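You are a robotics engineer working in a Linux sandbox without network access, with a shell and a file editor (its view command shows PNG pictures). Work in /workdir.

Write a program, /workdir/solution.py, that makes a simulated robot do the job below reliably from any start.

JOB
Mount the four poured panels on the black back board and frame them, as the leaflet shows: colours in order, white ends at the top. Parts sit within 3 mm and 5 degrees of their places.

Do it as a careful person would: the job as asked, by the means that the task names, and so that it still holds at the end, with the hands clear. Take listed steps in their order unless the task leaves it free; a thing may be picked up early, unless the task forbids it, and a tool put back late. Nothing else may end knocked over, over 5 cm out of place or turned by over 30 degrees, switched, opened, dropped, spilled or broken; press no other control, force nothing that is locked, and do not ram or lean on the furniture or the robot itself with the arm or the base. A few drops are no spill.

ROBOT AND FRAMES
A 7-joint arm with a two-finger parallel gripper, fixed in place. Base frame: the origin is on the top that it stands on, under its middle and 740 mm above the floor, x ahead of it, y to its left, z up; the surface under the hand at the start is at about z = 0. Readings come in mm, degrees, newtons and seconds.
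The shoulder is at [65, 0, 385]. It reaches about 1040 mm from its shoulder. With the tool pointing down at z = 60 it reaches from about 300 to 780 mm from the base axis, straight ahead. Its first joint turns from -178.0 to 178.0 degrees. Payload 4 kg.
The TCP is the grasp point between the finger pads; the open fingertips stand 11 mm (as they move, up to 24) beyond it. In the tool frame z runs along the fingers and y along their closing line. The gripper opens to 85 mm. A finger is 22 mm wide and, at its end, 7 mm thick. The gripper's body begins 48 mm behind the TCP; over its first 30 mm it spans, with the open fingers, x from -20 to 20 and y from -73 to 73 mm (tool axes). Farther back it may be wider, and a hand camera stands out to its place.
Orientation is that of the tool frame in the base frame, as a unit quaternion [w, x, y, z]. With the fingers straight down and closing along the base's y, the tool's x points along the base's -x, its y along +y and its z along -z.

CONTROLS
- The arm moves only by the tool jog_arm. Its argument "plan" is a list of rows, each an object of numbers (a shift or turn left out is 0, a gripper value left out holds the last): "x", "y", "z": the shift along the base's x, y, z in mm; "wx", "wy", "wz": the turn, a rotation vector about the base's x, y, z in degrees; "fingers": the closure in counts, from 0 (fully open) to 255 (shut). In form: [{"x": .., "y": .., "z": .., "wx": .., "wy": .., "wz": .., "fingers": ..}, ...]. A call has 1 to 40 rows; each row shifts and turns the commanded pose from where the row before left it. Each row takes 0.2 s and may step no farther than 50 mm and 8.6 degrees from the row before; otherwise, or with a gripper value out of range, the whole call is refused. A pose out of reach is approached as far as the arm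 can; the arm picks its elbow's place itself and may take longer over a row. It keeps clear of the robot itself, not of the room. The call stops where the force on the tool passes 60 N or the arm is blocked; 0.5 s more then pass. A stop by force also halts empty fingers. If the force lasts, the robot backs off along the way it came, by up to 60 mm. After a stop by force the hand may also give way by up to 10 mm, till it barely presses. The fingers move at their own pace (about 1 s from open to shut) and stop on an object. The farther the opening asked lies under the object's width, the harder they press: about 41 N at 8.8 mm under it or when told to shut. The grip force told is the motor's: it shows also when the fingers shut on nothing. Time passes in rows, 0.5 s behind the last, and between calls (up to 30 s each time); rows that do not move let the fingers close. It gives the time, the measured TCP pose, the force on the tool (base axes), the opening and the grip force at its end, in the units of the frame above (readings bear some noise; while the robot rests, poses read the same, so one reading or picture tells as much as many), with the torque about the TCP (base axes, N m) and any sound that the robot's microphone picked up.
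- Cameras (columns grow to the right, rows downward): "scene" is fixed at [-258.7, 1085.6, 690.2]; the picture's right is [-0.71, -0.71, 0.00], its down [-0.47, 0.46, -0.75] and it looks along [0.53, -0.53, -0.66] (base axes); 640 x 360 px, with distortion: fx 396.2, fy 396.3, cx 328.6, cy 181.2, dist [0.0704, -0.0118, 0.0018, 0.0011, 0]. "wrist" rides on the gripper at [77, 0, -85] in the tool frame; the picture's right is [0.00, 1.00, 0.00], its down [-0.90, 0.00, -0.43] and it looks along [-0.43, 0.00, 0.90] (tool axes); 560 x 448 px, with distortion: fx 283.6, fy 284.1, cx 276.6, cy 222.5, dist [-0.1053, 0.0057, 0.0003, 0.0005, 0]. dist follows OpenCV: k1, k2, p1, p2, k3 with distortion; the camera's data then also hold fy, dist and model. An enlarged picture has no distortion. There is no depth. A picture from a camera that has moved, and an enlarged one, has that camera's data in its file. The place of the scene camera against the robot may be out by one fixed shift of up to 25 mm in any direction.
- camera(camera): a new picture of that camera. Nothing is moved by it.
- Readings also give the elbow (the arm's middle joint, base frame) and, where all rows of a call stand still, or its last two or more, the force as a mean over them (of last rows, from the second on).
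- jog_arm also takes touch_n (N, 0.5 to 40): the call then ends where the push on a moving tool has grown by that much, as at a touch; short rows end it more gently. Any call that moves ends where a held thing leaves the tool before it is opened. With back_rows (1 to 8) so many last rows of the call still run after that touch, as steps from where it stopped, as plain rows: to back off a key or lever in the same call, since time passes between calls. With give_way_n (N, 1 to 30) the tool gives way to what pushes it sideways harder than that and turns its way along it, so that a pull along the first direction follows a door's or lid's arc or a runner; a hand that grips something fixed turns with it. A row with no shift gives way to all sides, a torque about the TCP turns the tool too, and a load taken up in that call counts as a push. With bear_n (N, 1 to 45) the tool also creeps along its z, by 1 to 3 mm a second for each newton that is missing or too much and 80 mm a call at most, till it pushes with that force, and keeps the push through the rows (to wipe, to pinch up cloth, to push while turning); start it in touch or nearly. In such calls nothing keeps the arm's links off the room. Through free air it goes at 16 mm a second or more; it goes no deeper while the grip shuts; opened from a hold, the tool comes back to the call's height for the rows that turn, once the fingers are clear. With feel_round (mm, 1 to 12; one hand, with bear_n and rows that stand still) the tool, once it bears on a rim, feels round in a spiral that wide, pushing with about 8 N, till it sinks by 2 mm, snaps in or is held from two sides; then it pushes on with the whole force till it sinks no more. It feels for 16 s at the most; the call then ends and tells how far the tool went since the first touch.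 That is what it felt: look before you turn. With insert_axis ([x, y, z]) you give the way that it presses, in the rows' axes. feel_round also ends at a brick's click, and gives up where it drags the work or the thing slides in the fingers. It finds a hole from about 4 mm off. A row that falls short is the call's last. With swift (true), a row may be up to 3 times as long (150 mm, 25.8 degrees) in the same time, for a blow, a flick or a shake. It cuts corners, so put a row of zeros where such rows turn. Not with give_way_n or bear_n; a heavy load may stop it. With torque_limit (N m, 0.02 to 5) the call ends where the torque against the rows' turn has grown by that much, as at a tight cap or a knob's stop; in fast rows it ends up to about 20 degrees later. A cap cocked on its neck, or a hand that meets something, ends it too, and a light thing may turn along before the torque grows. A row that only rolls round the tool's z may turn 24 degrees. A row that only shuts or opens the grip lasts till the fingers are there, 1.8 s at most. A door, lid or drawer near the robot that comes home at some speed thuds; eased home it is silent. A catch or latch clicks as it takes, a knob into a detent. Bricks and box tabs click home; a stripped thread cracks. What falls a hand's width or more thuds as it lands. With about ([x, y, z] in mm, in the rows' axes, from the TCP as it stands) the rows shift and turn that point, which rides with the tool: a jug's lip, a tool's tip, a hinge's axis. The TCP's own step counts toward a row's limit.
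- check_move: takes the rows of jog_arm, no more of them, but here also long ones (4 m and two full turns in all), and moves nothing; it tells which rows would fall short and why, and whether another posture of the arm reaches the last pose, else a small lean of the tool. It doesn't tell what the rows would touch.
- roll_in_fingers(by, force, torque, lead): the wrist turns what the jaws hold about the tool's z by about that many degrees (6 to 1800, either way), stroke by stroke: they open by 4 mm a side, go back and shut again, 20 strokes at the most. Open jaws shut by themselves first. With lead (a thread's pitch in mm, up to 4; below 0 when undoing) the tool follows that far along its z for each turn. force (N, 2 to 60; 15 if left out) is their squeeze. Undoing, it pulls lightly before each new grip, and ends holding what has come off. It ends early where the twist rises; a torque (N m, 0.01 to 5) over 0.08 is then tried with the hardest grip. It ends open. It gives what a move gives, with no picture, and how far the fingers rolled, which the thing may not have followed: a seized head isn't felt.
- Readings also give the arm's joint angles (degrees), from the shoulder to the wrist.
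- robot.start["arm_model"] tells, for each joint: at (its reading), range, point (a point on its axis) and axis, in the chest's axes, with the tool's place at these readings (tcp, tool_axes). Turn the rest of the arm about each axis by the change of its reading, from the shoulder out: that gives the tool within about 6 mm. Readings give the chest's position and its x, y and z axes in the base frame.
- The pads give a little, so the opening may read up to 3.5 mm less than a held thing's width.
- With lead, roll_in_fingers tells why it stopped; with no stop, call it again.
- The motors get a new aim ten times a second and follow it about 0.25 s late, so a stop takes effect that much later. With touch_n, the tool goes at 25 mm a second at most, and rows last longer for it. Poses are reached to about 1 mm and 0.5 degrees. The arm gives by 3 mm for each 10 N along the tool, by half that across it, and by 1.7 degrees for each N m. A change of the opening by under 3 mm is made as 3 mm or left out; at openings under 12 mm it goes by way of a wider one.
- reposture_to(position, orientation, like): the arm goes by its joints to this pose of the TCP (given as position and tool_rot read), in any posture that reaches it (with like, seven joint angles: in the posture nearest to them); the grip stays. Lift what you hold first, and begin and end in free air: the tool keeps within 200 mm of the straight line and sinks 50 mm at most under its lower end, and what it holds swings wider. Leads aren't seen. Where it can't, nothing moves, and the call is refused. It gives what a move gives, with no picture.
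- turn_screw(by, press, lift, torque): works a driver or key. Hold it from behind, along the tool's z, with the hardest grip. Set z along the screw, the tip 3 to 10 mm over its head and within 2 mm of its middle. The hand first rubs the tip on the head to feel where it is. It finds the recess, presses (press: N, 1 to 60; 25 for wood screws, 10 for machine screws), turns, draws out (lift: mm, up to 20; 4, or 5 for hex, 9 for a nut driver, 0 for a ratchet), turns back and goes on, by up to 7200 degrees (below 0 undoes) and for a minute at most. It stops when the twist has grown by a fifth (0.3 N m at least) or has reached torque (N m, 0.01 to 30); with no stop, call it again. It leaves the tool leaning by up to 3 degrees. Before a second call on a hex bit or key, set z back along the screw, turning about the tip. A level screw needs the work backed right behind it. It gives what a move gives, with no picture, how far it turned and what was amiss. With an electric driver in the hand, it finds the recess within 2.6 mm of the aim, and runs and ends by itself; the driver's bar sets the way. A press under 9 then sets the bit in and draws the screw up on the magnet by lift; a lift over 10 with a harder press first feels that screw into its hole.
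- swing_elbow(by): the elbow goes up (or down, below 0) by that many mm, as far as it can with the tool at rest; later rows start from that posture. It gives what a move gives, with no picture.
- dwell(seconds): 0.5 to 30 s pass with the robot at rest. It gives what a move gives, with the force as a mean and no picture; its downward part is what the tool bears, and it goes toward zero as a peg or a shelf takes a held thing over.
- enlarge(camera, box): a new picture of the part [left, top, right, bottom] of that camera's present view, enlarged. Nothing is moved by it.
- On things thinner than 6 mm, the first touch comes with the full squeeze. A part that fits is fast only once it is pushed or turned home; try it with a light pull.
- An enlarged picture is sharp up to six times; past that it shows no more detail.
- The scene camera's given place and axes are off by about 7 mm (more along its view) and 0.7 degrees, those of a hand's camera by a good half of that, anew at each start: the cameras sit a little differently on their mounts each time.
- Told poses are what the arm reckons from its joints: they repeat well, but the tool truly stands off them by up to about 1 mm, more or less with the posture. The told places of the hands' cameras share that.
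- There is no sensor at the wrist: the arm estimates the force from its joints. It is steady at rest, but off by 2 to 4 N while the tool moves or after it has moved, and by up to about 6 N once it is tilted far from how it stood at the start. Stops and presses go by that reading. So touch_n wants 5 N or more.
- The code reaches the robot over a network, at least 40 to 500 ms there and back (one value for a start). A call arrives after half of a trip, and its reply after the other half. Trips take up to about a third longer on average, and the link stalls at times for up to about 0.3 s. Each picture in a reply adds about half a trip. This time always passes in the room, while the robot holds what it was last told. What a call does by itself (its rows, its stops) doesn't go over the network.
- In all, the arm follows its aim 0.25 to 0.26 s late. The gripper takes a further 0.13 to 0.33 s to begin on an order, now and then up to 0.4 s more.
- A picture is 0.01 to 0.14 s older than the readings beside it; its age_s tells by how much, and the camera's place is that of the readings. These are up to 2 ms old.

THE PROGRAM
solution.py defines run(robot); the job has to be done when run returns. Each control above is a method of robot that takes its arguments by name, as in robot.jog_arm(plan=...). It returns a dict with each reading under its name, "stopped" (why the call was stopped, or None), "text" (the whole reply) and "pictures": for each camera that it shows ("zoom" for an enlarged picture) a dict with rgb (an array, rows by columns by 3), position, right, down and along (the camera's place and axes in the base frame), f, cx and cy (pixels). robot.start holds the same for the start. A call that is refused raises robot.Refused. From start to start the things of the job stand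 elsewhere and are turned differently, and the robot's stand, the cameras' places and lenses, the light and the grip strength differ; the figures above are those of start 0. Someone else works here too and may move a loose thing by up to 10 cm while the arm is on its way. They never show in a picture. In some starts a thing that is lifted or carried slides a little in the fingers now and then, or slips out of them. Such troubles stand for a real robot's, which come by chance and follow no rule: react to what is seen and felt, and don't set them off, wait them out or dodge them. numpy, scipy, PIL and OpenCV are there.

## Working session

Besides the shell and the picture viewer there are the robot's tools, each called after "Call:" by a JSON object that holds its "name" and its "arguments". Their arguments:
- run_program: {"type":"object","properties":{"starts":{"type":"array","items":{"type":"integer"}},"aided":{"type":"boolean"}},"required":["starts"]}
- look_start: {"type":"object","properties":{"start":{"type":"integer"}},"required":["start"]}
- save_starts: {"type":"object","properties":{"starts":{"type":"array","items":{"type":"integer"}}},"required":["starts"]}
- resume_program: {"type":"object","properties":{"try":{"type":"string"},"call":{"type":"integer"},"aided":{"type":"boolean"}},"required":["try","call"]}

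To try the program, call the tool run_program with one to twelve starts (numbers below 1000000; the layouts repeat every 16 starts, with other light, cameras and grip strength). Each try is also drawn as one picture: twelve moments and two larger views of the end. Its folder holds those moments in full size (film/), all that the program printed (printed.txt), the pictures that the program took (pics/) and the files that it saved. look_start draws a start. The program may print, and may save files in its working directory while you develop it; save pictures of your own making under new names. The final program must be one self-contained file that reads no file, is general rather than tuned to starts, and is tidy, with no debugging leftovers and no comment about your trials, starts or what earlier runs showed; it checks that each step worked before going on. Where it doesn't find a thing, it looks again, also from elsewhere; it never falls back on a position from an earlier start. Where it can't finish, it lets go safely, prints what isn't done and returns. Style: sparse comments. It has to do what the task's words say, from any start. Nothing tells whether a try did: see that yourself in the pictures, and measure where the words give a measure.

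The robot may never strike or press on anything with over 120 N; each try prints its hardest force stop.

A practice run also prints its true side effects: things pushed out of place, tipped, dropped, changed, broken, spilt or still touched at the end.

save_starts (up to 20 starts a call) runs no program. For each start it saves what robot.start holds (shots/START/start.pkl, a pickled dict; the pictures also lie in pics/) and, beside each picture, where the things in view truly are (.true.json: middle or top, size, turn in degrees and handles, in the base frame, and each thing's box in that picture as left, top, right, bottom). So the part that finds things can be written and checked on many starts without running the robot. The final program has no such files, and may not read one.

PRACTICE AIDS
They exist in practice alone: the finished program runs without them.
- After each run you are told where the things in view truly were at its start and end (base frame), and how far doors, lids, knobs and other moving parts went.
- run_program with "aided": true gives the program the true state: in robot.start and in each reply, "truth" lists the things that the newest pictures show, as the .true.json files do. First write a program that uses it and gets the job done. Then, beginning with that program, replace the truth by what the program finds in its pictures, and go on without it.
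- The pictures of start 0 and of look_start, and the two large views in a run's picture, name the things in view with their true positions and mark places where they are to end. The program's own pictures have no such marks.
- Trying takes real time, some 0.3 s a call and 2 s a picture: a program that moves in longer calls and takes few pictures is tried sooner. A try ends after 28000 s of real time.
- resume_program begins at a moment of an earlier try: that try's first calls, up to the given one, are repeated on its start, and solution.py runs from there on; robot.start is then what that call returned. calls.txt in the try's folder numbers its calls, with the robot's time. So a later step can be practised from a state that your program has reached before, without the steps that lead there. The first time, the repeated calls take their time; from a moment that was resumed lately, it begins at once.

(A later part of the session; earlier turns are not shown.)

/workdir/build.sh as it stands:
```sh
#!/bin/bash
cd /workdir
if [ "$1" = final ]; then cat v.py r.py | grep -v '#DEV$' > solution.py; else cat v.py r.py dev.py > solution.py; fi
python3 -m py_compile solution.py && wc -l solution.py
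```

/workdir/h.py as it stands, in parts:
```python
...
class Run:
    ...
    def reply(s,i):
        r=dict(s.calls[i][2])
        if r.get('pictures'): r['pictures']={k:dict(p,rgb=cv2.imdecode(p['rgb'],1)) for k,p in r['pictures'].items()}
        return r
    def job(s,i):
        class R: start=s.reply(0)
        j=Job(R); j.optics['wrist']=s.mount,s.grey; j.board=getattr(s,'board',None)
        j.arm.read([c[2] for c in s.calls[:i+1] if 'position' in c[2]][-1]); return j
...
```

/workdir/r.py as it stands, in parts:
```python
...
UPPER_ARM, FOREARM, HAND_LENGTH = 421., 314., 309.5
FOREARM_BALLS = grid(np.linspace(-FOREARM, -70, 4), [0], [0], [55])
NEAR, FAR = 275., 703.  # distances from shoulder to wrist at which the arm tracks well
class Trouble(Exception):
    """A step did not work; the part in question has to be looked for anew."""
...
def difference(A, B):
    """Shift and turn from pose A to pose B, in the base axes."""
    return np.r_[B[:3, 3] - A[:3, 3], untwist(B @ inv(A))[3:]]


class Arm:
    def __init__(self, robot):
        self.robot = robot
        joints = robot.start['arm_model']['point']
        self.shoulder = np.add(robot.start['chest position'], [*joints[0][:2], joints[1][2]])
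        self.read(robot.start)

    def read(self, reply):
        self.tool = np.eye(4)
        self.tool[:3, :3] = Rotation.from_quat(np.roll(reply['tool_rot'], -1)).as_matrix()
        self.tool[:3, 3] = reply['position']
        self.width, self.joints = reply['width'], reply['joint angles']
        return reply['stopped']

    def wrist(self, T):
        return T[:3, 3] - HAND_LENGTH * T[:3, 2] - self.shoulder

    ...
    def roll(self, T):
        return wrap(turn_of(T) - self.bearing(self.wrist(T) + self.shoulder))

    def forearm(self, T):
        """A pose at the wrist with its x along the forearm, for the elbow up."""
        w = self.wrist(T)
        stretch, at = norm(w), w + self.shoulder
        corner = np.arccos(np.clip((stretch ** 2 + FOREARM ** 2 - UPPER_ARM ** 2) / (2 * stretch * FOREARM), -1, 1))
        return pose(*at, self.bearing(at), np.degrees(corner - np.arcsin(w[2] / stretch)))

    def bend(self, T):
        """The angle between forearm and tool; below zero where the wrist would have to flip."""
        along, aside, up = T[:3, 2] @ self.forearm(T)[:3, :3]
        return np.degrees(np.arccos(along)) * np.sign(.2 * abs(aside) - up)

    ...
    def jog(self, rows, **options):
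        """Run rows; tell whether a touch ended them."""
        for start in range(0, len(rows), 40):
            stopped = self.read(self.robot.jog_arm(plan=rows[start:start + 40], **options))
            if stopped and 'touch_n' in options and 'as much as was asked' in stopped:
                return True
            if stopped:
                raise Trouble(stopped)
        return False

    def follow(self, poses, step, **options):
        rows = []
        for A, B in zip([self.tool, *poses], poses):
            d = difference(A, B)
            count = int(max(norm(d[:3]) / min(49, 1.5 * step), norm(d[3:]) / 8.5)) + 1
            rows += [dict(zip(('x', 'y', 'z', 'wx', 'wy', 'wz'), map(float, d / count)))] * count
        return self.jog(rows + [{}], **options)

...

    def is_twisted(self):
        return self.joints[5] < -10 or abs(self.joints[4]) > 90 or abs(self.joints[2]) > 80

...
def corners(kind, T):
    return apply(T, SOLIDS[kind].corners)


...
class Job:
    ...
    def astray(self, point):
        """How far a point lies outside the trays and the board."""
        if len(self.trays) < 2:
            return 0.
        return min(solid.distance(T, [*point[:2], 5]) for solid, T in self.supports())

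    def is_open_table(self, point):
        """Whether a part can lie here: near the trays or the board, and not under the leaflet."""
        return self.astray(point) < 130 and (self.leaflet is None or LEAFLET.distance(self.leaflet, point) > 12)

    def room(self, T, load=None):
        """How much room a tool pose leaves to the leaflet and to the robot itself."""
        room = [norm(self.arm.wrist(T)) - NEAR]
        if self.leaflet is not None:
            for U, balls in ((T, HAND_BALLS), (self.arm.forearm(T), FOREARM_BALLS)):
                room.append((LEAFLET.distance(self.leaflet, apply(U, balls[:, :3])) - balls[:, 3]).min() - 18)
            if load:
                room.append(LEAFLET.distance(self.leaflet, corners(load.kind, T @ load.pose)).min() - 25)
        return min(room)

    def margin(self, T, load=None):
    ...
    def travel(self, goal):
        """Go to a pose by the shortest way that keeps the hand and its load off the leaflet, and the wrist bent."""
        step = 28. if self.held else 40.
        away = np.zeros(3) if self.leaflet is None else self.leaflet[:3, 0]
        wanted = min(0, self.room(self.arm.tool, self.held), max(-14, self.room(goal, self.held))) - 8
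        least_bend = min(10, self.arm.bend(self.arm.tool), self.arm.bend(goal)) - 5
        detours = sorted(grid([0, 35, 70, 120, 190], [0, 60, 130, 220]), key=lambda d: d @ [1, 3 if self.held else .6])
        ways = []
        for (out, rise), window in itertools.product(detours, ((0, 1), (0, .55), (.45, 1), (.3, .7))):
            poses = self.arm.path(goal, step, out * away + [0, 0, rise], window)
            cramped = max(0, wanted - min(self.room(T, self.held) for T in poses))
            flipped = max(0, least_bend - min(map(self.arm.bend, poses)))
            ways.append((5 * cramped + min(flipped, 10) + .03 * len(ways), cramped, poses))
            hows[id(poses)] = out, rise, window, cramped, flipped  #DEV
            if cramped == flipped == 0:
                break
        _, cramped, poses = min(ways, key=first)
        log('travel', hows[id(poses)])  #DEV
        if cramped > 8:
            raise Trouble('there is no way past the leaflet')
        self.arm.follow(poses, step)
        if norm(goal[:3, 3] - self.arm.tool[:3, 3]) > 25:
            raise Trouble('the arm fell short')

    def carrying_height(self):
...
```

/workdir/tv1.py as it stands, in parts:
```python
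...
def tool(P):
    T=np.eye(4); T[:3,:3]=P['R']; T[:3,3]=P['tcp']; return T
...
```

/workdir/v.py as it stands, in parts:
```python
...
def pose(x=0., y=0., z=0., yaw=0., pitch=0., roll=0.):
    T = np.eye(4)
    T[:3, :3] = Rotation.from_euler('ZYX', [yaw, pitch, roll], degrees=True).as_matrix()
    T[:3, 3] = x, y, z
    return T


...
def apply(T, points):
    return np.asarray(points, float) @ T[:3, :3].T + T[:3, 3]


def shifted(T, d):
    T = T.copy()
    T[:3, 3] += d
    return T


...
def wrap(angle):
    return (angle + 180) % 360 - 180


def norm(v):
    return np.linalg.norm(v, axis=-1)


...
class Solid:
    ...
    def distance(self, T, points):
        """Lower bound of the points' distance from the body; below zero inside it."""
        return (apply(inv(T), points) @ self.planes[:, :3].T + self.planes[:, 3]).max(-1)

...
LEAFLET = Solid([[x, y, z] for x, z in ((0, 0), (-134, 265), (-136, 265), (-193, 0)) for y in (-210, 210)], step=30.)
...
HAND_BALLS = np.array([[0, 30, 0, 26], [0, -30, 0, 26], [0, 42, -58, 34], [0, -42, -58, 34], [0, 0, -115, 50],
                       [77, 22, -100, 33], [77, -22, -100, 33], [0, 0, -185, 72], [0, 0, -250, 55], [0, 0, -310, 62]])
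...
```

```bash
cd /workdir; cat > tv16.py <<'E'
from h import *
import glob
rows=[]
for d in sorted(glob.glob('runs/02[1239]_*')+glob.glob('runs/03[056]_*')):
    r=Run(d[5:]); m=re.findall(r'^leaflet (\S+) .*\[(.*?)\] (\S+)',r.log,re.M)
    if not m: continue
    b=max(m,key=lambda x:float(x[0])); L=pose(*[float(x) for x in b[1].split()],0,float(b[2]))
    arm=r.job(0).arm; out=[]
    for i,(n,k,rep) in enumerate(r.calls):
        if n!='jog_arm': continue
        arm.read(rep); w=arm.wrist(arm.tool)+arm.shoulder; e=np.array(rep['elbow']); s=np.linspace(0,1,12)[:,None]
        fore=LEAFLET.distance(L,e+s*(w-e)).min(); up=LEAFLET.distance(L,e+s*.7*(arm.shoulder-e)).min()
        e0=apply(arm.forearm(arm.tool),[-FOREARM,0,0]); f0=LEAFLET.distance(L,e0+s*(w-e0)).min()
        out.append((fore,up,f0,norm(e-e0),e0[2]-e[2],i,rep['joint angles'][2]))
    out=np.array(out); j=out[:,0].argmin()
    rows.append((out[j,0],d[5:],int(re.search(r'start(\d+)',d)[1])%16,out[j].round().astype(int).tolist(),'up',out[:,1].min().round(),'maxdev',out[:,3].max().round(),'n>120',int((out[:,3]>120).sum()),'/',len(out)))
for x in sorted(rows,key=first)[:22]: print(*x[1:])
print(np.median([x[7] for x in rows]),np.median([x[9] for x in rows]))
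E
python3 tv16.py
```

```text
036_start123 11 [44, 105, 107, 173, 93, 107, 66] up 91.0 maxdev 200.0 n>120 47 / 175
023_start68 4 [54, 131, 91, 128, 49, 198, 48] up 131.0 maxdev 135.0 n>120 7 / 220
035_start104 8 [64, 183, 97, 187, 75, 199, -46] up 127.0 maxdev 188.0 n>120 19 / 176
023_start65 1 [65, 103, 127, 124, 67, 300, -63] up 103.0 maxdev 178.0 n>120 33 / 342
021_start49 1 [67, 115, 120, 110, 52, 243, -54] up 115.0 maxdev 192.0 n>120 16 / 204
021_start53 5 [67, 133, 120, 195, 91, 115, 57] up 110.0 maxdev 196.0 n>120 22 / 175
030_start65 1 [73, 120, 125, 105, 48, 243, -52] up 95.0 maxdev 387.0 n>120 353 / 493
022_start58 10 [75, 137, 97, 173, 79, 121, 57] up 136.0 maxdev 212.0 n>120 28 / 192
022_start56 8 [76, 124, 133, 125, 58, 232, -54] up 124.0 maxdev 188.0 n>120 20 / 200
035_start97 1 [78, 143, 116, 186, 75, 219, -47] up 121.0 maxdev 186.0 n>120 15 / 187
035_start101 5 [84, 136, 135, 185, 82, 132, 54] up 115.0 maxdev 187.0 n>120 19 / 232
036_start122 10 [92, 153, 104, 99, 26, 111, 34] up 143.0 maxdev 166.0 n>120 20 / 196
036_start133 5 [100, 150, 128, 119, 34, 118, 36] up 128.0 maxdev 159.0 n>120 13 / 183
022_start59 11 [101, 157, 107, 76, 13, 95, 24] up 132.0 maxdev 150.0 n>120 6 / 166
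030_start68 4 [114, 143, 157, 115, 39, 120, 44] up 92.0 maxdev 143.0 n>120 22 / 333
035_start100 4 [115, 143, 155, 101, 33, 109, 41] up 138.0 maxdev 127.0 n>120 12 / 175
023_start69 5 [122, 149, 163, 139, 44, 126, 40] up 126.0 maxdev 174.0 n>120 18 / 176
035_start99 3 [123, 136, 201, 172, 73, 125, 53] up 136.0 maxdev 172.0 n>120 7 / 193
030_start69 5 [124, 150, 161, 133, 41, 128, 39] up 128.0 maxdev 156.0 n>120 15 / 188
035_start105 9 [124, 132, 160, 81, 29, 191, -40] up 132.0 maxdev 154.0 n>120 22 / 169
030_start311 7 [127, 74, 209, 117, 56, 405, -56] up 74.0 maxdev 157.0 n>120 15 / 250
022_start57 9 [129, 130, 169, 85, 34, 197, -44] up 130.0 maxdev 161.0 n>120 18 / 175
157.5 16.0
```

```bash
cd /workdir; cat v.py r.py dev.py > solution.py; cat >> solution.py <<'E'

def _work(self):
    def show(r):
        self.arm.read(r); e0 = apply(self.arm.forearm(self.arm.tool), [-FOREARM, 0, 0])
        print(r['clock'], r['position'], r['tool_rot'], r['elbow'], e0.round(), r['joint angles'], r['stopped'])
    show(self.robot.start)
    for by in (40, 200, 200, -60, 300):
        try:
            r = self.robot.swing_elbow(by=by); show(r)
            if by == 200: print(r['text'][:500])
        except self.robot.Refused as e: print('refused', e)
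Job.work = _work
E
```

```text
(no output)
```

Call:
{"name": "resume_program", "arguments": {"try": "036_start123", "call": 83}}

```text
start 123: the program ran to its end; ended at 157 s after 7 calls; force stops 0; side effects: none; picture: runs/037_start123/film.png
truly, at the start (base frame, mm): black back board middle [444.0, 294.0, 10.0], turned 93.0 degrees; long oak rail middle [449.0, -76.0, 20.0], turned 178.0 degrees; long oak rail middle [485.0, 31.0, 20.0], turned -171.0 degrees; short oak rail middle [450.0, -22.0, 20.0], turned -2.0 degrees; short oak rail middle [453.0, 86.0, 20.0], turned 178.0 degrees; teal poured panel middle [361.0, 640.0, 17.0], turned 85.0 degrees; purple poured panel middle [585.0, 513.0, 17.0], turned 178.0 degrees; pink poured panel middle [530.0, 686.0, 17.0], turned -88.0 degrees; gold poured panel middle [376.0, 496.0, 17.0], turned -98.0 degrees; picture leaflet middle [139.0, 414.0, 133.0], turned 97.0 degrees; panel board middle [450.0, 575.0, 5.0], turned 90.0 degrees
truly, at the end (base frame, mm): black back board middle [444.0, 293.0, 10.0], turned 93.0 degrees; long oak rail middle [449.0, -76.0, 20.0], turned 178.0 degrees; long oak rail middle [485.0, 31.0, 20.0], turned -171.0 degrees; short oak rail middle [450.0, -22.0, 20.0], turned -2.0 degrees; short oak rail middle [453.0, 86.0, 20.0], turned 178.0 degrees; teal poured panel middle [449.0, 209.0, 19.0], turned 93.0 degrees; purple poured panel middle [446.0, 266.0, 19.0], turned 93.0 degrees; pink poured panel middle [530.0, 686.0, 17.0], turned -88.0 degrees; gold poured panel middle [376.0, 496.0, 17.0], turned -98.0 degrees; panel board middle [450.0, 575.0, 5.0], turned 90.0 degrees; gold bottle lid middle [507.0, 951.0, 38.0], turned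 to 0.0 degrees (shut 0.0, open 150.0); gold bottle cap middle [507.0, 961.0, 38.0], turned -178.0 degrees; berry bottle lid middle [607.0, 955.0, 38.0], turned to 0.0 degrees (shut 0.0, open 150.0); berry bottle cap middle [606.0, 965.0, 38.0], turned -174.0 degrees; clean stir stick middle [223.0, 843.0, 99.0], turned 111.0 degrees; copper jar cap middle [660.0, 964.0, 47.0], turned -178.0 degrees
truly, parts that move: gold bottle lid turns from 0 (shut) to 150 (open) degrees: 0 at the start, 0 to 0 on the way, 0 at the end; berry bottle lid turns from 0 (shut) to 150 (open) degrees: 0 at the start, 0 to 0 on the way, 0 at the end
141.9 [514.2, 684.2, 121.1] [-0.046, 0.901, 0.093, 0.421] [77.0, 419.1, 421.0] [195. 385. 489.] [88.9, 84.3, 60.3, 48.5, -19.5, 36.6, -62.8] None
144.0 [513.8, 684.2, 120.6] [-0.046, 0.901, 0.093, 0.421] [104.0, 412.9, 453.9] [195. 385. 489.] [84.9, 80.0, 43.8, 48.1, 6.3, 35.7, -76.2] None
146.9 [513.9, 684.0, 120.5] [-0.046, 0.901, 0.093, 0.421] [183.0, 388.8, 489.1] [195. 385. 489.] [73.2, 75.6, 7.3, 47.2, 55.6, 44.1, -98.3] None
clock: 146.9
position: [513.9, 684.0, 120.5]
tool_rot: [-0.046, 0.901, 0.093, 0.421]
force: [-1.1, -0.2, -0.9]
ft_torque: [-0.05, -0.37, 0.18]
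width: 66.0
grasp_force: 0.0
joint angles: [73.2, 75.6, 7.3, 47.2, 55.6, 44.1, -98.3]
elbow: [183.0, 388.8, 489.1]
out of reach, approached as far as the arm can: row 1
chest position: [0.2, -0.1, 384.7]
chest axes: [[1.0, 0.0, 0.0], [0.0, 1.0, 0.0], [0.0, 0.0, 1.0]]
148.0 [513.9, 684.0, 120.5] [-0.045, 0.901, 0.094, 0.421] [183.0, 388.8, 489.1] [195. 385. 489.] [73.2, 75.6, 7.4, 47.3, 55.6, 44.1, -98.3] None
clock: 148.0
position: [513.9, 684.0, 120.5]
tool_rot: [-0.045, 0.901, 0.094, 0.421]
force: [-1.1, -0.2, -0.8]
ft_torque: [-0.05, -0.37, 0.18]
width: 66.0
grasp_force: 0.0
joint angles: [73.2, 75.6, 7.4, 47.3, 55.6, 44.1, -98.3]
elbow: [183.0, 388.8, 489.1]
out of reach, approached as far as the arm can: row 1
chest position: [0.2, -0.1, 384.7]
chest axes: [[1.0, 0.0, 0.0], [0.0, 1.0, 0.0], [0.0, 0.0, 1.0]]
151.1 [514.1, 684.1, 120.3] [-0.044, 0.901, 0.094, 0.421] [301.2, 342.0, 431.9] [195. 385. 488.] [55.9, 84.2, -51.3, 45.7, 110.9, 69.4, -102.1] None
153.8 [513.7, 684.2, 120.5] [-0.045, 0.901, 0.094, 0.421] [212.0, 378.9, 488.0] [195. 385. 489.] [68.9, 75.9, -5.3, 46.9, 69.1, 49.1, -101.9] None
Not mounted: teal panel, purple panel, pink panel, gold panel, long rail, long rail, short rail, short rail
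```

```bash
cd /workdir; cat > tv17.py <<'E'
from h import *
import glob
allr=[]
for d in sorted(glob.glob('runs/03[56]_*')):
    r=Run(d[5:]); m=re.findall(r'^leaflet (\S+) .*\[(.*?)\] (\S+)',r.log,re.M)
    b=max(m,key=lambda x:float(x[0])); L=pose(*[float(x) for x in b[1].split()],0,float(b[2]))
    arm=r.job(0).arm; out=[]; s=np.linspace(0,1,10)[:,None]; prev=None
    for i,(n,k,rep) in enumerate(r.calls):
        if n!='jog_arm': continue
        arm.read(rep); w=arm.wrist(arm.tool)+arm.shoulder; e=np.array(rep['elbow'])
        e0=apply(arm.forearm(arm.tool),[-FOREARM,0,0])
        D=lambda e:LEAFLET.distance(L,np.vstack([e+s*(w-e),e+s*.7*(arm.shoulder-e)])).min()
        side=(e-e0)@arm.forearm(arm.tool)[:3,1]
        turn=0 if prev is None else wrap(arm.roll(arm.tool)-prev[0]); ds=0 if prev is None else side-prev[1]
        prev=arm.roll(arm.tool),side
        out.append((D(e),D(e0),norm(e-e0),arm.bend(arm.tool),turn,ds,arm.tool[2,3]))
    o=np.array(out); allr.append(o)
    t=(o[:,2]>45)&(o[:,1]-o[:,2]<70)
    print(d[9:],'min true %.0f model %.0f'%(o[:,0].min(),o[:,1].min()),'episodes',int((t[1:]&~t[:-1]).sum()),'least bend there %.0f'%(o[t,3].min() if t.any() else 0),end=' | ')
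o=np.vstack(allr); k=abs(o[:,4])>25
print(); print('mm per deg',np.percentile(abs(o[k,5]/o[k,4]),[50,90,99]).round(2),'loss/dev',np.percentile(((o[:,1]-o[:,0])/o[:,2])[o[:,2]>50],[50,90,99,100]).round(2))
k=(abs(o[:,4])<12); print('drift w/o turn',np.percentile(abs(o[k,5]),[50,90,99,100]).round())
E
python3 tv17.py
```

```text
start100 min true 114 model 143 episodes 2 least bend there 41 | start101 min true 83 model 133 episodes 2 least bend there 35 | start104 min true 69 model 97 episodes 2 least bend there 37 | start105 min true 126 model 139 episodes 3 least bend there 34 | start109 min true 139 model 144 episodes 3 least bend there 24 | start96 min true 142 model 144 episodes 1 least bend there 53 | start97 min true 75 model 116 episodes 4 least bend there 28 | start99 min true 119 model 144 episodes 2 least bend there 38 | start114 min true 151 model 154 episodes 4 least bend there 20 | start118 min true 143 model 144 episodes 2 least bend there 39 | start119 min true 141 model 143 episodes 1 least bend there 42 | start122 min true 92 model 104 episodes 4 least bend there 25 | start123 min true 45 model 107 episodes 4 least bend there 36 | start124 min true 133 model 135 episodes 3 least bend there 39 | start126 min true 141 model 146 episodes 0 least bend there 0 | start127 min true 131 model 142 episodes 3 least bend there 28 | start128 min true 143 model 144 episodes 0 least bend there 0 | start133 min true 102 model 128 episodes 3 least bend there 13 | 
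mm per deg [0.7  1.04 1.87] loss/dev [0.06 0.1  0.36 0.5 ]
drift w/o turn [  1.  11.  37. 235.]
```

```bash
cd /workdir; cp r.py r_v11.py; cp v.py v_v11.py; python3 - <<'E'
s=open('r.py').read()
def rep(a,b):
    global s
    assert s.count(a)==1,(a,s.count(a))
    s=s.replace(a,b)
rep('''        self.read(robot.start)

''','''        self.blocked = []  # where the wrist was when the arm met something
        self.read(robot.start)

''')
rep("self.width, self.joints = reply['width'], reply['joint angles']","self.width, self.joints, self.elbow = reply['width'], reply['joint angles'], reply['elbow']")
rep('''            if stopped:
                raise Trouble(stopped)
''','''            if stopped and 'something outside' in stopped:
                self.blocked.append(self.wrist(self.tool))
            if stopped:
                raise Trouble(stopped)
''')
rep('''    def is_twisted(self):''','''    def sway(self):
        """How far the elbow is from its highest place."""
        return norm(self.elbow - apply(self.forearm(self.tool), [-FOREARM, 0, 0]))

    def raise_elbow(self):
        if self.sway() > 35:
            self.read(self.robot.swing_elbow(by=300))

    def is_twisted(self):''')
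rep('''    def room(self, T, load=None):
        """How much room a tool pose leaves to the leaflet and to the robot itself."""
        room = [norm(self.arm.wrist(T)) - NEAR]
        if self.leaflet is not None:
            for U, balls in ((T, HAND_BALLS), (self.arm.forearm(T), FOREARM_BALLS)):
                room.append((LEAFLET.distance(self.leaflet, apply(U, balls[:, :3])) - balls[:, 3]).min() - 18)
            if load:
                room.append(LEAFLET.distance(self.leaflet, corners(load.kind, T @ load.pose)).min() - 25)
        return min(room)
''','''    def off_leaflet(self, points):
        return np.inf if self.leaflet is None else LEAFLET.distance(self.leaflet, points)

    def gap(self, T, balls):
        return (self.off_leaflet(apply(T, balls[:, :3])) - balls[:, 3]).min()

    def room(self, T, load=None):
        """How much room a tool pose leaves to the leaflet, to the robot itself and to what the arm has met."""
        wrist = self.arm.wrist(T)
        room = [norm(wrist) - NEAR, self.gap(T, HAND_BALLS) - 18, self.gap(self.arm.forearm(T), FOREARM_BALLS) - 18]
        if load:
            room.append(np.min(self.off_leaflet(corners(load.kind, T @ load.pose))) - 25)
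        return min(room + [norm(wrist - at) - 50 for at in self.arm.blocked])
''')
rep("return self.astray(point) < 130 and (self.leaflet is None or LEAFLET.distance(self.leaflet, point) > 12)","return self.astray(point) < 130 and self.off_leaflet(point) > 12")
rep('''        self.arm.follow(poses, step)
        if norm(goal[:3, 3] - self.arm.tool[:3, 3]) > 25:
            raise Trouble('the arm fell short')
''','''        while poses:
            count = self.elbow_range(poses)
            self.arm.follow(poses[:count], step)
            poses = poses[count:]
        if norm(goal[:3, 3] - self.arm.tool[:3, 3]) > 25:
            raise Trouble('the arm fell short')
        if goal[2, 3] < 150:
            self.elbow_range([shifted(goal, (0, 0, 25 - goal[2, 3]))])

    def elbow_range(self, poses):
        """How many of these poses the arm can take before its elbow, which sways as the hand turns, is put back up."""
        def count():
            sways = self.arm.sway() + np.array([norm(difference(self.arm.tool, T)[3:]) for T in poses])
            gaps = np.array([self.gap(self.arm.forearm(T), FOREARM_BALLS) for T in poses])
            return int(np.cumprod(sways < 1.5 * gaps).sum())

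        if count() < min(4, len(poses)):
            self.arm.raise_elbow()
        return max(4, count())
''')
open('r.py','w').write(s)
E
awk '/^===== long/{n++} n==1' runs/036_start118/log.txt | grep '^grasp\|^miss\|^push\|^inspect\|^hold\|^fit_b' | cut -c1-110 | grep -v 'kept.*\[[-0. ]*\]$' | head -30;  awk '/^===== long/{n++} n==2' runs/036_start118/log.txt | grep '^====\|^grasp\|^miss\|^push\|^inspect\|^hold\|touch_n' | cut -c1-110 | grep -v 'kept.*\[[-0. ]*\]$' | head -64
```

```text
grasp mount (180.00, 35.00, 0.00, 0.00, 0.00, 3.00) opening 30.80 cost 7 slack 116 roll -133 margin 90
hold 0.76 steady 0.76 sunk 0.67  [-0.21  0.67 -0.02 -0.    0.   -0.17]
fit_board [ 0.34 -0.54  0.94 -0.01 -0.13  0.07] share 0.90
fit_board [-0.15  0.74  0.72 -0.03 -0.04  0.02] share 0.92
miss [ 0.19 -0.6   0.78 -0.07 -0.2   1.5 ]
fit_board [-0.08 -0.17  0.71 -0.04 -0.03  0.01] share 0.92
miss [ 0.32 -0.48  0.6   0.08 -0.11 -0.78]
fit_board [-0.   -0.15  0.62 -0.02 -0.03 -0.05] share 0.92
miss [-0.41 -0.34 -0.29 -0.69  0.1   0.58]
fit_board [ 0.2   0.04  0.81 -0.04 -0.04  0.04] share 0.92
miss [-0.12  0.5   0.31  0.48 -0.46 -0.79]
fit_board [-0.13  0.17  0.72 -0.02 -0.03 -0.02] share 0.92
miss [ 0.02 -0.15  0.1  -0.24  0.26  0.03]
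push 6 height 0.8
fit_board [ 0.26 -0.57  0.29  0.04 -0.01  0.05] share 0.87
fit_board [-0.18 -0.14 -0.04  0.13 -0.1  -0.06] share 0.85
inspect long [-0.49  0.2  -0.36  0.47 -0.29 -0.  ] error 1.0 (0.88, 0.88, 0.88, 0.88) colour 0.98
===== long
grasp mount (0.00, 35.00, 15.00, 0.00, 0.00, 3.00) opening 30.80 cost 20 slack 1 roll 33 margin 1
   #190 jog 6 {'touch_n': 8} t 291.30 [828.7, -12.2, 39.7] F [-0.2, 3.8, 2.1] w 31.60 0.10 J [-5, 79, -3, 35, 
hold 0.77 steady 0.77 sunk 0.77  [ 0.24  1.31 -0.08 -0.    0.01 -0.08]
   #198 jog 5 {'touch_n': 8} t 302.80 [469.9, 292.1, 56.0] F [-1.0, 1.8, 1.1] w 16.00 33.30 J [37, 50, 2, 111,
miss [ 0.94  0.32  0.88  1.14 -0.01  0.18]
miss [-0.07  0.31  0.02  0.09  0.04 -0.62]
   #202 jog 15 {'touch_n': 6} t 306.90 [471.1, 291.9, 49.7] F [0.1, 1.4, 3.7] w 16.00 33.00 J [37, 51, 2, 110,
push 6 height 9.3
   #203 jog 10 {'touch_n': 9} t 308.50 [470.9, 291.8, 49.5] F [-0.6, 0.1, 3.8] w 16.00 33.20 J [36, 51, 1, 110
push 9 height 9.2
miss [-0.85  0.65 -0.82 -0.7   0.41 -0.7 ]
miss [ 0.25 -0.2  -0.19  0.35 -0.36  0.12]
miss [ 0.92 -0.55  0.71  0.19  0.62  0.08]
miss [-0.15  0.09  0.11 -0.01 -0.12  0.26]
   #212 jog 15 {'touch_n': 6} t 316.90 [470.9, 292.6, 50.1] F [-0.6, 0.3, 0.9] w 16.00 32.90 J [37, 51, 2, 110
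push 6 height 9.8
   #213 jog 11 {'touch_n': 9} t 318.60 [470.8, 292.5, 49.3] F [-0.4, 2.6, 0.5] w 16.00 32.60 J [37, 51, 2, 110
push 9 height 9.0
miss [ 0.63  0.83 -0.83  0.79  0.58 -0.75]
miss [0.13 0.33 0.49 0.27 0.11 0.7 ]
   #218 jog 14 {'touch_n': 6} t 323.90 [472.1, 293.6, 50.9] F [0.7, 1.9, 0.3] w 16.00 33.30 J [37, 51, 2, 110,
push 6 height 10.9
   #219 jog 11 {'touch_n': 9} t 325.60 [472.0, 293.6, 51.0] F [0.4, 1.3, 2.1] w 16.00 33.20 J [37, 51, 2, 110,
push 9 height 11.0
miss [-1.86 -1.35 -0.14 -1.73 -1.55 -0.05]
miss [-0.19  0.23  0.33 -0.05 -0.    0.43]
   #224 jog 15 {'touch_n': 6} t 332.10 [469.9, 291.7, 41.8] F [-2.1, 2.7, 1.9] w 16.00 33.00 J [37, 52, 2, 110
push 6 height 2.0
inspect long [-0.4  -0.04 -0.17  0.47 -0.01 -0.04] error 0.5 (0.93, 0.93, 0.93, 0.93) colour 0.97
===== short
grasp mount (0.00, 0.00, 0.00, 0.00, 0.00, 3.00) opening 30.80 cost 4 slack 128 roll 40 margin 128
   #247 jog 6 {'touch_n': 8} t 367.90 [629.6, 73.3, 37.1] F [-1.3, 0.1, 3.2] w 31.30 0.10 J [8, 61, 2, 78, -3,
hold 0.65 steady 0.65 sunk 0.50  [-0.08  1.14  0.01 -0.   -0.   -0.29]
   #255 jog 5 {'touch_n': 8} t 379.40 [601.8, 271.2, 53.9] F [1.7, 0.3, -0.2] w 16.00 32.80 J [40, 65, 29, 70,
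miss [-2.2  -0.59  1.81 -1.46 -0.12  1.51]
miss [ 0.02 -0.59 -0.59  0.09 -0.55 -0.18]
miss [ 0.35  0.54 -0.17  0.39  0.56  0.02]
miss [0.12 0.04 0.57 0.13 0.04 0.26]
   #263 jog 15 {'touch_n': 6} t 386.80 [600.5, 270.8, 47.3] F [0.2, 2.5, -0.4] w 16.00 32.90 J [40, 65, 29, 71
push 6 height 8.3
   #264 jog 10 {'touch_n': 9} t 389.50 [600.2, 270.5, 39.9] F [-0.6, 2.3, 2.7] w 16.00 33.10 J [40, 66, 29, 70
push 9 height 0.9
inspect short [-0.3   0.43 -0.64  0.17  0.13  0.23] error 1.0 (0.86, 0.86, 0.86, 0.86) colour 0.93
===== short
grasp mount (180.00, 0.00, 0.00, 0.00, 0.00, 3.00) opening 30.80 cost 4 slack 52 roll 48 margin 52
   #281 jog 6 {'touch_n': 8} t 416.30 [711.2, 0.0, 36.6] F [-0.4, 1.7, 1.7] w 30.90 0.10 J [3, 69, 8, 55, -9, 
hold 0.74 steady 0.74 sunk 0.60  [-0.04 -1.18 -0.01  0.    0.01  0.07]
   #289 jog 5 {'touch_n': 8} t 427.20 [384.3, 135.2, 55.0] F [-2.2, 0.7, 4.0] w 16.00 32.90 J [33, 47, 16, 125
hold 0.74 steady 0.74 sunk 0.69 kept 0.63  [-0.36 -0.29 -0.02  0.   -0.01 -0.61]
miss [ 1.98  0.56 -0.19  0.72 -0.2  -1.38]
miss [-0.17 -0.29  0.2  -0.03 -0.2  -0.01]
   #293 jog 15 {'touch_n': 6} t 430.50 [385.8, 134.9, 52.0] F [1.7, 1.6, 2.4] w 16.00 32.80 J [33, 47, 16, 125
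push 6 height 13.7
   #294 jog 13 {'touch_n': 9} t 433.80 [385.3, 135.5, 38.0] F [0.8, 1.4, 2.0] w 16.00 33.00 J [32, 49, 12, 125
push 9 height -0.3
inspect short [ 1.08  0.57 -0.97  1.13  0.17  0.25] error 1.8 (0.88, 0.86, 0.88, 0.88) colour 0.99
inspect teal [ 0.12 -0.16  0.21  1.78 -0.4  -0.07] error 0.5 (0.73, 0.73, 0.75, 0.73) colour 0.77
inspect purple [ 0.11 -0.07  0.54 -2.02 -0.07  0.16] error 0.7 (0.80, 0.80, 0.81, 0.81) colour 0.76
inspect pink [-0.29  0.12  0.44 -1.52 -0.05 -0.11] error 0.6 (0.85, 0.85, 0.85, 0.67) colour 0.94
inspect gold [-0.45 -0.05  0.63 -2.41 -0.57  0.25] error 1.1 (0.83, 0.82, 0.83, 0.83) colour 0.59
inspect long [-1.86  0.15 -0.15  1.02 -0.32  0.05] error 1.9 (0.92, 0.91, 0.92, 0.91) colour 0.98
inspect long [-1.76  0.37 -0.54  1.78  0.1  -0.11] error 2.0 (0.88, 0.88, 0.88, 0.88) colour 1.00
inspect short [ 0.05  0.8  -1.89  1.28  0.1   0.16] error 2.3 (0.90, 0.88, 0.86, 0.89) colour 0.98
```

```bash
cd /workdir; python3 mkres.py 036_start123 2 3
```

```text
(no output)
```

Call:
{"name": "resume_program", "arguments": {"try": "036_start123", "call": 76}}

```text
start 123: the program ran to its end; ended at 233 s after 60 calls; force stops 0; side effects: none; picture: runs/038_start123/film.png
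truly, at the start (base frame, mm): black back board middle [444.0, 294.0, 10.0], turned 93.0 degrees; long oak rail middle [449.0, -76.0, 20.0], turned 178.0 degrees; long oak rail middle [485.0, 31.0, 20.0], turned -171.0 degrees; short oak rail middle [450.0, -22.0, 20.0], turned -2.0 degrees; short oak rail middle [453.0, 86.0, 20.0], turned 178.0 degrees; teal poured panel middle [361.0, 640.0, 17.0], turned 85.0 degrees; purple poured panel middle [585.0, 513.0, 17.0], turned 178.0 degrees; pink poured panel middle [530.0, 686.0, 17.0], turned -88.0 degrees; gold poured panel middle [376.0, 496.0, 17.0], turned -98.0 degrees; picture leaflet middle [139.0, 414.0, 133.0], turned 97.0 degrees; panel board middle [450.0, 575.0, 5.0], turned 90.0 degrees
truly, at the end (base frame, mm): black back board middle [444.0, 293.0, 10.0], turned 93.0 degrees; long oak rail middle [449.0, -76.0, 20.0], turned 178.0 degrees; long oak rail middle [485.0, 31.0, 20.0], turned -171.0 degrees; short oak rail middle [450.0, -22.0, 20.0], turned -2.0 degrees; short oak rail middle [453.0, 86.0, 20.0], turned 178.0 degrees; teal poured panel middle [449.0, 209.0, 19.0], turned 93.0 degrees; purple poured panel middle [446.0, 265.0, 19.0], turned 93.0 degrees; pink poured panel middle [443.0, 321.0, 19.0], turned 93.0 degrees; gold poured panel middle [376.0, 496.0, 17.0], turned -98.0 degrees; picture leaflet middle [139.0, 414.0, 133.0], turned 97.0 degrees; panel board middle [450.0, 575.0, 5.0], turned 90.0 degrees; rail board middle [451.0, 5.0, 5.0], turned 88.0 degrees
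truly, parts that move: gold bottle lid turns from 0 (shut) to 150 (open) degrees: 0 at the start, 0 to 0 on the way, 0 at the end; berry bottle lid turns from 0 (shut) to 150 (open) degrees: 0 at the start, 0 to 0 on the way, 0 at the end; violet bottle lid turns from 0 (shut) to 150 (open) degrees: 0 at the start, 0 to 0 on the way, 0 at the end
Not mounted: gold panel, long rail, long rail, short rail, short rail
```

```bash
cd /workdir; grep '^   #.*\(jog\|swi\)\|^grasp\|^spot\|TROUBLE\|Error' runs/038_start123/log.txt | sed 's/ F \[[^]]*\]//' | cut -c1-130 | sed -n '4,30p'; ./build.sh
```

```text
   #7 jog 15  t 145.80 [438.4, 545.7, 301.6] w 84.70 0.00 J [60, 50, 15, 47, -12, 78, 5] Ez 649  
   #9 jog 5  t 150.70 [486.9, 626.6, 183.9] w 84.70 0.10 J [60, 63, 14, 43, -15, 59, 6] Ez 568  
grasp bring nearer (0.00, 0.00, 50.00, 0.00, 10.00, 2.50) opening 65.50 cost 43 slack 13 roll -59 margin 13
   #13 jog 11  t 157.50 [513.6, 685.0, 121.4] w 85.10 0.10 J [88, 84, 59, 48, -18, 36, -63] Ez 422  
   #14 jog 1  t 159.10 [513.9, 684.8, 121.3] w 66.00 0.10 J [88, 84, 59, 48, -18, 36, -63] Ez 422  
   #16 jog 4  t 161.30 [512.8, 684.4, 61.3] w 66.00 0.20 J [87, 90, 60, 44, -18, 36, -68] Ez 376  
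   #18 jog 6 {'touch_n': 8} t 163.80 [513.8, 684.1, 36.4] w 66.00 0.10 J [87, 92, 60, 42, -18, 35, -69] Ez 360  
   #20 jog 1  t 166.70 [513.6, 685.1, 37.2] w 42.00 42.50 J [87, 92, 60, 42, -18, 35, -69] Ez 360  
   #21 jog 5  t 168.50 [513.2, 684.2, 66.3] w 42.00 42.40 J [88, 89, 60, 45, -20, 35, -65] Ez 381  
spot cost 14 [450.36 557.57  17.  ] -14.93 bend 64 roll -92 wrist [202.61 620.26 235.03]
   #23 swi 0 {'by': 300} t 173.30 [514.0, 684.2, 66.7] w 42.00 42.50 J [75, 81, 14, 44, 47, 40, -97] Ez 445  {'out of reach, appro
   #24 jog 7  t 175.50 [431.3, 560.9, 70.0] w 42.00 42.70 J [84, 76, 16, 57, 40, 57, -119] Ez 479  
   #26 jog 5 {'touch_n': 8} t 177.80 [431.4, 561.3, 50.7] w 42.00 42.30 J [84, 78, 17, 56, 40, 57, -120] Ez 464  
   #27 jog 15 {'touch_n': 6} t 180.70 [431.6, 561.2, 36.4] w 42.00 42.40 J [84, 80, 17, 55, 40, 56, -121] Ez 452 stopped in row 10
   #28 jog 1  t 182.10 [431.6, 561.2, 36.3] w 56.10 0.20 J [84, 80, 17, 55, 40, 56, -121] Ez 452  
   #29 jog 4  t 183.80 [431.7, 561.2, 110.5] w 56.10 0.00 J [84, 72, 17, 59, 40, 58, -117] Ez 511  
   #30 jog 1  t 185.40 [431.6, 561.3, 110.5] w 85.10 0.10 J [84, 72, 17, 59, 40, 58, -117] Ez 511  
   #31 jog 16  t 189.40 [432.0, 534.1, 209.2] w 85.10 0.10 J [43, 60, -32, 50, 28, 75, -13] Ez 594  
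grasp mount (180.00, 0.00, 0.00, 0.00, 0.00, 3.00) opening 56.50 cost 6 slack 22 roll 110 margin 22
   #35 jog 15  t 196.20 [449.0, 558.1, 119.5] w 85.10 0.10 J [41, 74, -49, 43, 48, 75, 91] Ez 501  
   #36 jog 1  t 197.80 [449.3, 557.9, 119.7] w 56.10 0.00 J [41, 74, -49, 43, 48, 75, 91] Ez 502  
   #38 jog 4  t 199.90 [450.0, 557.6, 60.8] w 56.10 0.00 J [41, 79, -47, 44, 49, 70, 90] Ez 469  
   #40 jog 6 {'touch_n': 8} t 202.40 [449.3, 557.3, 36.4] w 56.10 0.10 J [41, 81, -46, 43, 49, 68, 91] Ez 455  
   #42 jog 1  t 205.10 [449.3, 557.4, 36.9] w 42.00 41.60 J [41, 81, -46, 43, 49, 68, 91] Ez 455  
   #43 jog 5  t 206.90 [449.0, 556.8, 66.7] w 42.00 41.80 J [41, 78, -46, 44, 48, 70, 91] Ez 474  
   #45 jog 22  t 212.70 [445.3, 323.9, 67.1] w 42.00 41.90 J [31, 53, -12, 94, 18, 34, -51] Ez 636  
   #47 jog 2  t 214.40 [443.7, 321.6, 67.2] w 42.00 42.20 J [32, 53, -12, 94, 18, 34, -52] Ez 636  
1743 solution.py
```

Call:
{"name": "run_program", "arguments": {"starts": [145,148,149,152,154,155]}}

```text
start 145: the program ran to its end; ended at 490 s after 338 calls; force stops 0; side effects: none; picture: runs/039_start145/film.png
truly, at the start (base frame, mm): black back board middle [305.0, 527.0, 10.0], turned 178.0 degrees; long oak rail middle [680.0, 517.0, 20.0], turned -90.0 degrees; long oak rail middle [551.0, 489.0, 20.0], turned 89.0 degrees; short oak rail middle [625.0, 501.0, 20.0], turned 87.0 degrees; short oak rail middle [501.0, 530.0, 20.0], turned 88.0 degrees; teal poured panel middle [-55.0, 443.0, 17.0], turned 98.0 degrees; purple poured panel middle [88.0, 672.0, 14.0], turned -86.0 degrees; pink poured panel middle [-64.0, 577.0, 17.0], turned -8.0 degrees; gold poured panel middle [79.0, 398.0, 17.0], turned 15.0 degrees;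 panel board middle [29.0, 501.0, 5.0], turned 179.0 degrees; picture leaflet middle [405.0, 185.0, 133.0], turned -178.0 degrees
truly, at the end (base frame, mm): black back board middle [306.0, 527.0, 10.0], turned 178.0 degrees; long oak rail middle [309.0, 614.0, 22.0], turned 178.0 degrees; long oak rail middle [303.0, 440.0, 22.0], turned -2.0 degrees; short oak rail middle [179.0, 531.0, 22.0], turned -92.0 degrees; short oak rail middle [433.0, 523.0, 22.0], turned 88.0 degrees; teal poured panel middle [390.0, 523.0, 19.0], turned 178.0 degrees; purple poured panel middle [334.0, 525.0, 19.0], turned 178.0 degrees; pink poured panel middle [278.0, 527.0, 19.0], turned 178.0 degrees; gold poured panel middle [223.0, 529.0, 19.0], turned 178.0 degrees; panel board middle [29.0, 501.0, 5.0], turned 179.0 degrees; picture leaflet middle [405.0, 185.0, 133.0], turned -178.0 degrees; rail board middle [599.0, 517.0, 5.0], turned 180.0 degrees
truly, parts that move: gold bottle lid turns from 0 (shut) to 150 (open) degrees: 0 at the start, 0 to 0 on the way, 0 at the end; medium pump slides from 0 (shut) to 18 (open) mm: -0 at the start, -0 to -0 on the way, -0 at the end; berry bottle lid turns from 0 (shut) to 150 (open) degrees: 0 at the start, 0 to 0 on the way, 0 at the end; violet bottle lid turns from 0 (shut) to 150 (open) degrees: 0 at the start, 0 to 0 on the way, 0 at the end
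All four panels are mounted and framed.

start 148: the program ran to its end; ended at 448 s after 311 calls; force stops 0; side effects: none; picture: runs/039_start148/film.png
truly, at the start (base frame, mm): black back board middle [503.0, 280.0, 10.0], turned -95.0 degrees; long oak rail middle [500.0, -76.0, 20.0], turned 180.0 degrees; long oak rail middle [500.0, 32.0, 20.0], turned 180.0 degrees; short oak rail middle [500.0, -22.0, 20.0], turned 0.0 degrees; short oak rail middle [502.0, 94.0, 20.0], turned -4.0 degrees; teal poured panel middle [424.0, 657.0, 17.0], turned -9.0 degrees; purple poured panel middle [574.0, 513.0, 17.0], turned 86.0 degrees; pink poured panel middle [543.0, 611.0, 17.0], turned 61.0 degrees; gold poured panel middle [409.0, 504.0, 17.0], turned -119.0 degrees; rail board middle [500.0, 5.0, 5.0], turned 90.0 degrees; picture leaflet middle [195.0, 328.0, 133.0], turned 97.0 degrees
truly, at the end (base frame, mm): black back board middle [502.0, 278.0, 10.0], turned -95.0 degrees; long oak rail middle [589.0, 271.0, 22.0], turned 85.0 degrees; long oak rail middle [415.0, 286.0, 22.0], turned -95.0 degrees; short oak rail middle [492.0, 152.0, 22.0], turned -5.0 degrees; short oak rail middle [513.0, 405.0, 22.0], turned 175.0 degrees; teal poured panel middle [495.0, 195.0, 19.0], turned 85.0 degrees; purple poured panel middle [500.0, 250.0, 19.0], turned 85.0 degrees; pink poured panel middle [505.0, 306.0, 19.0], turned 85.0 degrees; gold poured panel middle [509.0, 362.0, 19.0], turned 85.0 degrees; picture leaflet middle [195.0, 328.0, 133.0], turned 97.0 degrees; panel board middle [498.0, 568.0, 5.0], turned 86.0 degrees; rail board middle [500.0, 5.0, 5.0], turned 90.0 degrees
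All four panels are mounted and framed.

start 149: the program ran to its end; ended at 484 s after 310 calls; force stops 0; side effects: none; picture: runs/039_start149/film.png
truly, at the start (base frame, mm): black back board middle [474.0, 213.0, 10.0], turned -2.0 degrees; long oak rail middle [500.0, -126.0, 20.0], turned 180.0 degrees; long oak rail middle [500.0, -18.0, 20.0], turned 180.0 degrees; short oak rail middle [500.0, -72.0, 20.0], turned 0.0 degrees; short oak rail middle [500.0, 58.0, 20.0], turned 9.0 degrees; teal poured panel middle [411.0, 567.0, 17.0], turned -85.0 degrees; purple poured panel middle [651.0, 464.0, 17.0], turned -161.0 degrees; pink poured panel middle [556.0, 596.0, 17.0], turned 70.0 degrees; gold poured panel middle [411.0, 405.0, 17.0], turned -32.0 degrees; rail board middle [500.0, -45.0, 5.0], turned 90.0 degrees
truly, at the end (base frame, mm): black back board middle [475.0, 212.0, 10.0], turned -2.0 degrees; long oak rail middle [478.0, 299.0, 22.0], turned 178.0 degrees; long oak rail middle [472.0, 125.0, 22.0], turned -2.0 degrees; short oak rail middle [348.0, 217.0, 22.0], turned -92.0 degrees; short oak rail middle [602.0, 207.0, 22.0], turned 88.0 degrees; teal poured panel middle [559.0, 209.0, 19.0], turned 178.0 degrees; purple poured panel middle [503.0, 211.0, 19.0], turned 178.0 degrees; pink poured panel middle [447.0, 213.0, 19.0], turned 178.0 degrees; gold poured panel middle [391.0, 215.0, 19.0], turned 178.0 degrees; picture leaflet middle [196.0, 311.0, 133.0], turned 93.0 degrees; rail board middle [500.0, -45.0, 5.0], turned 90.0 degrees; panel board middle [495.0, 524.0, 5.0], turned 95.0 degrees
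truly, parts that move: teal bottle lid turns from 0 (shut) to 150 (open) degrees: 0 at the start, 0 to 0 on the way, 0 at the end
All four panels are mounted and framed.

start 152: the program ran to its end; ended at 420 s after 316 calls; force stops 0; side effects: none; picture: runs/039_start152/film.png
truly, at the start (base frame, mm): black back board middle [311.0, 447.0, 10.0], turned -175.0 degrees; long oak rail middle [676.0, 500.0, 20.0], turned -90.0 degrees; long oak rail middle [568.0, 500.0, 20.0], turned -90.0 degrees; short oak rail middle [622.0, 500.0, 20.0], turned 90.0 degrees; short oak rail middle [496.0, 494.0, 20.0], turned -90.0 degrees; teal poured panel middle [-23.0, 419.0, 17.0], turned 2.0 degrees; purple poured panel middle [112.0, 636.0, 17.0], turned 66.0 degrees; pink poured panel middle [-44.0, 563.0, 17.0], turned 108.0 degrees; gold poured panel middle [47.0, 420.0, 17.0], turned 5.0 degrees; picture leaflet middle [402.0, 203.0, 133.0], turned 175.0 degrees; rail board middle [595.0, 500.0, 5.0], turned 180.0 degrees
truly, at the end (base frame, mm): black back board middle [312.0, 447.0, 10.0], turned -175.0 degrees; long oak rail middle [306.0, 534.0, 22.0], turned -176.0 degrees; long oak rail middle [319.0, 360.0, 22.0], turned 5.0 degrees; short oak rail middle [186.0, 437.0, 22.0], turned -85.0 degrees; short oak rail middle [438.0, 458.0, 22.0], turned 95.0 degrees; teal poured panel middle [396.0, 453.0, 19.0], turned -175.0 degrees; purple poured panel middle [340.0, 449.0, 19.0], turned -175.0 degrees; pink poured panel middle [285.0, 445.0, 19.0], turned -175.0 degrees; gold poured panel middle [229.0, 440.0, 19.0], turned -175.0 degrees; picture leaflet middle [402.0, 203.0, 133.0], turned 175.0 degrees; panel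 board middle [24.0, 501.0, 5.0], turned -178.0 degrees; rail board middle [595.0, 500.0, 5.0], turned 180.0 degrees
truly, parts that move: medium pump slides from 0 (shut) to 18 (open) mm: -0 at the start, -0 to -0 on the way, -0 at the end; gold bottle lid turns from 0 (shut) to 150 (open) degrees: 0 at the start, 0 to 0 on the way, 0 at the end; berry bottle lid turns from 0 (shut) to 150 (open) degrees: 0 at the start, 0 to 0 on the way, 0 at the end
All four panels are mounted and framed.

start 154: the program ran to its end; ended at 436 s after 312 calls; force stops 0; side effects: none; picture: runs/039_start154/film.png
truly, at the start (base frame, mm): black back board middle [504.0, 290.0, 10.0], turned 159.0 degrees; long oak rail middle [543.0, -76.0, 20.0], turned -167.0 degrees; long oak rail middle [480.0, 39.0, 20.0], turned -179.0 degrees; short oak rail middle [493.0, -15.0, 20.0], turned 1.0 degrees; short oak rail middle [479.0, 93.0, 20.0], turned -179.0 degrees; teal poured panel middle [420.0, 625.0, 17.0], turned -90.0 degrees; purple poured panel middle [631.0, 506.0, 17.0], turned 3.0 degrees; pink poured panel middle [581.0, 660.0, 17.0], turned 125.0 degrees; gold poured panel middle [420.0, 525.0, 17.0], turned 90.0 degrees; picture leaflet middle [205.0, 398.0, 133.0], turned 88.0 degrees; panel board middle [500.0, 575.0, 5.0], turned 90.0 degrees
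truly, at the end (base frame, mm): black back board middle [505.0, 289.0, 10.0], turned 159.0 degrees; long oak rail middle [537.0, 371.0, 22.0], turned 159.0 degrees; long oak rail middle [474.0, 208.0, 22.0], turned -21.0 degrees; short oak rail middle [387.0, 335.0, 22.0], turned -111.0 degrees; short oak rail middle [624.0, 244.0, 22.0], turned 69.0 degrees; teal poured panel middle [583.0, 259.0, 19.0], turned 159.0 degrees; purple poured panel middle [531.0, 279.0, 19.0], turned 159.0 degrees; pink poured panel middle [480.0, 300.0, 19.0], turned 159.0 degrees; gold poured panel middle [427.0, 319.0, 19.0], turned 159.0 degrees; picture leaflet middle [205.0, 398.0, 133.0], turned 88.0 degrees; rail board middle [480.0, 12.0, 5.0], turned 91.0 degrees; panel board middle [500.0, 575.0, 5.0], turned 90.0 degrees
truly, parts that move: gold bottle lid turns from 0 (shut) to 150 (open) degrees: 0 at the start, 0 to 0 on the way, 0 at the end; berry bottle lid turns from 0 (shut) to 150 (open) degrees: 0 at the start, 0 to 0 on the way, 0 at the end
All four panels are mounted and framed.

start 155: the program ran to its end; ended at 556 s after 439 calls; force stops 0; side effects: none; picture: runs/039_start155/film.png
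truly, at the start (base frame, mm): black back board middle [444.0, 294.0, 10.0], turned 93.0 degrees; long oak rail middle [449.0, -76.0, 20.0], turned 178.0 degrees; long oak rail middle [485.0, 30.0, 20.0], turned -171.0 degrees; short oak rail middle [450.0, -22.0, 20.0], turned -2.0 degrees; short oak rail middle [453.0, 86.0, 20.0], turned 178.0 degrees; teal poured panel middle [361.0, 640.0, 17.0], turned 85.0 degrees; purple poured panel middle [585.0, 513.0, 17.0], turned 178.0 degrees; pink poured panel middle [530.0, 686.0, 17.0], turned -88.0 degrees; gold poured panel middle [376.0, 496.0, 17.0], turned -98.0 degrees; rail board middle [451.0, 5.0, 5.0], turned 88.0 degrees; picture leaflet middle [139.0, 413.0, 133.0], turned 97.0 degrees; panel board middle [450.0, 575.0, 5.0], turned 90.0 degrees
truly, at the end (base frame, mm): black back board middle [444.0, 292.0, 10.0], turned 93.0 degrees; long oak rail middle [357.0, 287.0, 22.0], turned -87.0 degrees; long oak rail middle [531.0, 296.0, 22.0], turned 93.0 degrees; short oak rail middle [450.0, 165.0, 22.0], turned 3.0 degrees; short oak rail middle [438.0, 418.0, 22.0], turned -177.0 degrees; teal poured panel middle [448.0, 208.0, 19.0], turned 93.0 degrees; purple poured panel middle [445.0, 263.0, 19.0], turned 93.0 degrees; pink poured panel middle [443.0, 319.0, 19.0], turned 93.0 degrees; gold poured panel middle [440.0, 375.0, 19.0], turned 93.0 degrees; picture leaflet middle [139.0, 413.0, 133.0], turned 97.0 degrees; panel board middle [450.0, 575.0, 5.0], turned 90.0 degrees; rail board middle [451.0, 5.0, 5.0], turned 88.0 degrees
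truly, parts that move: gold bottle lid turns from 0 (shut) to 150 (open) degrees: 0 at the start, 0 to 0 on the way, 0 at the end; berry bottle lid turns from 0 (shut) to 150 (open) degrees: 0 at the start, 0 to 0 on the way, 0 at the end; violet bottle lid turns from 0 (shut) to 150 (open) degrees: 0 at the start, 0 to 0 on the way, 0 at the end
All four panels are mounted and framed.
```

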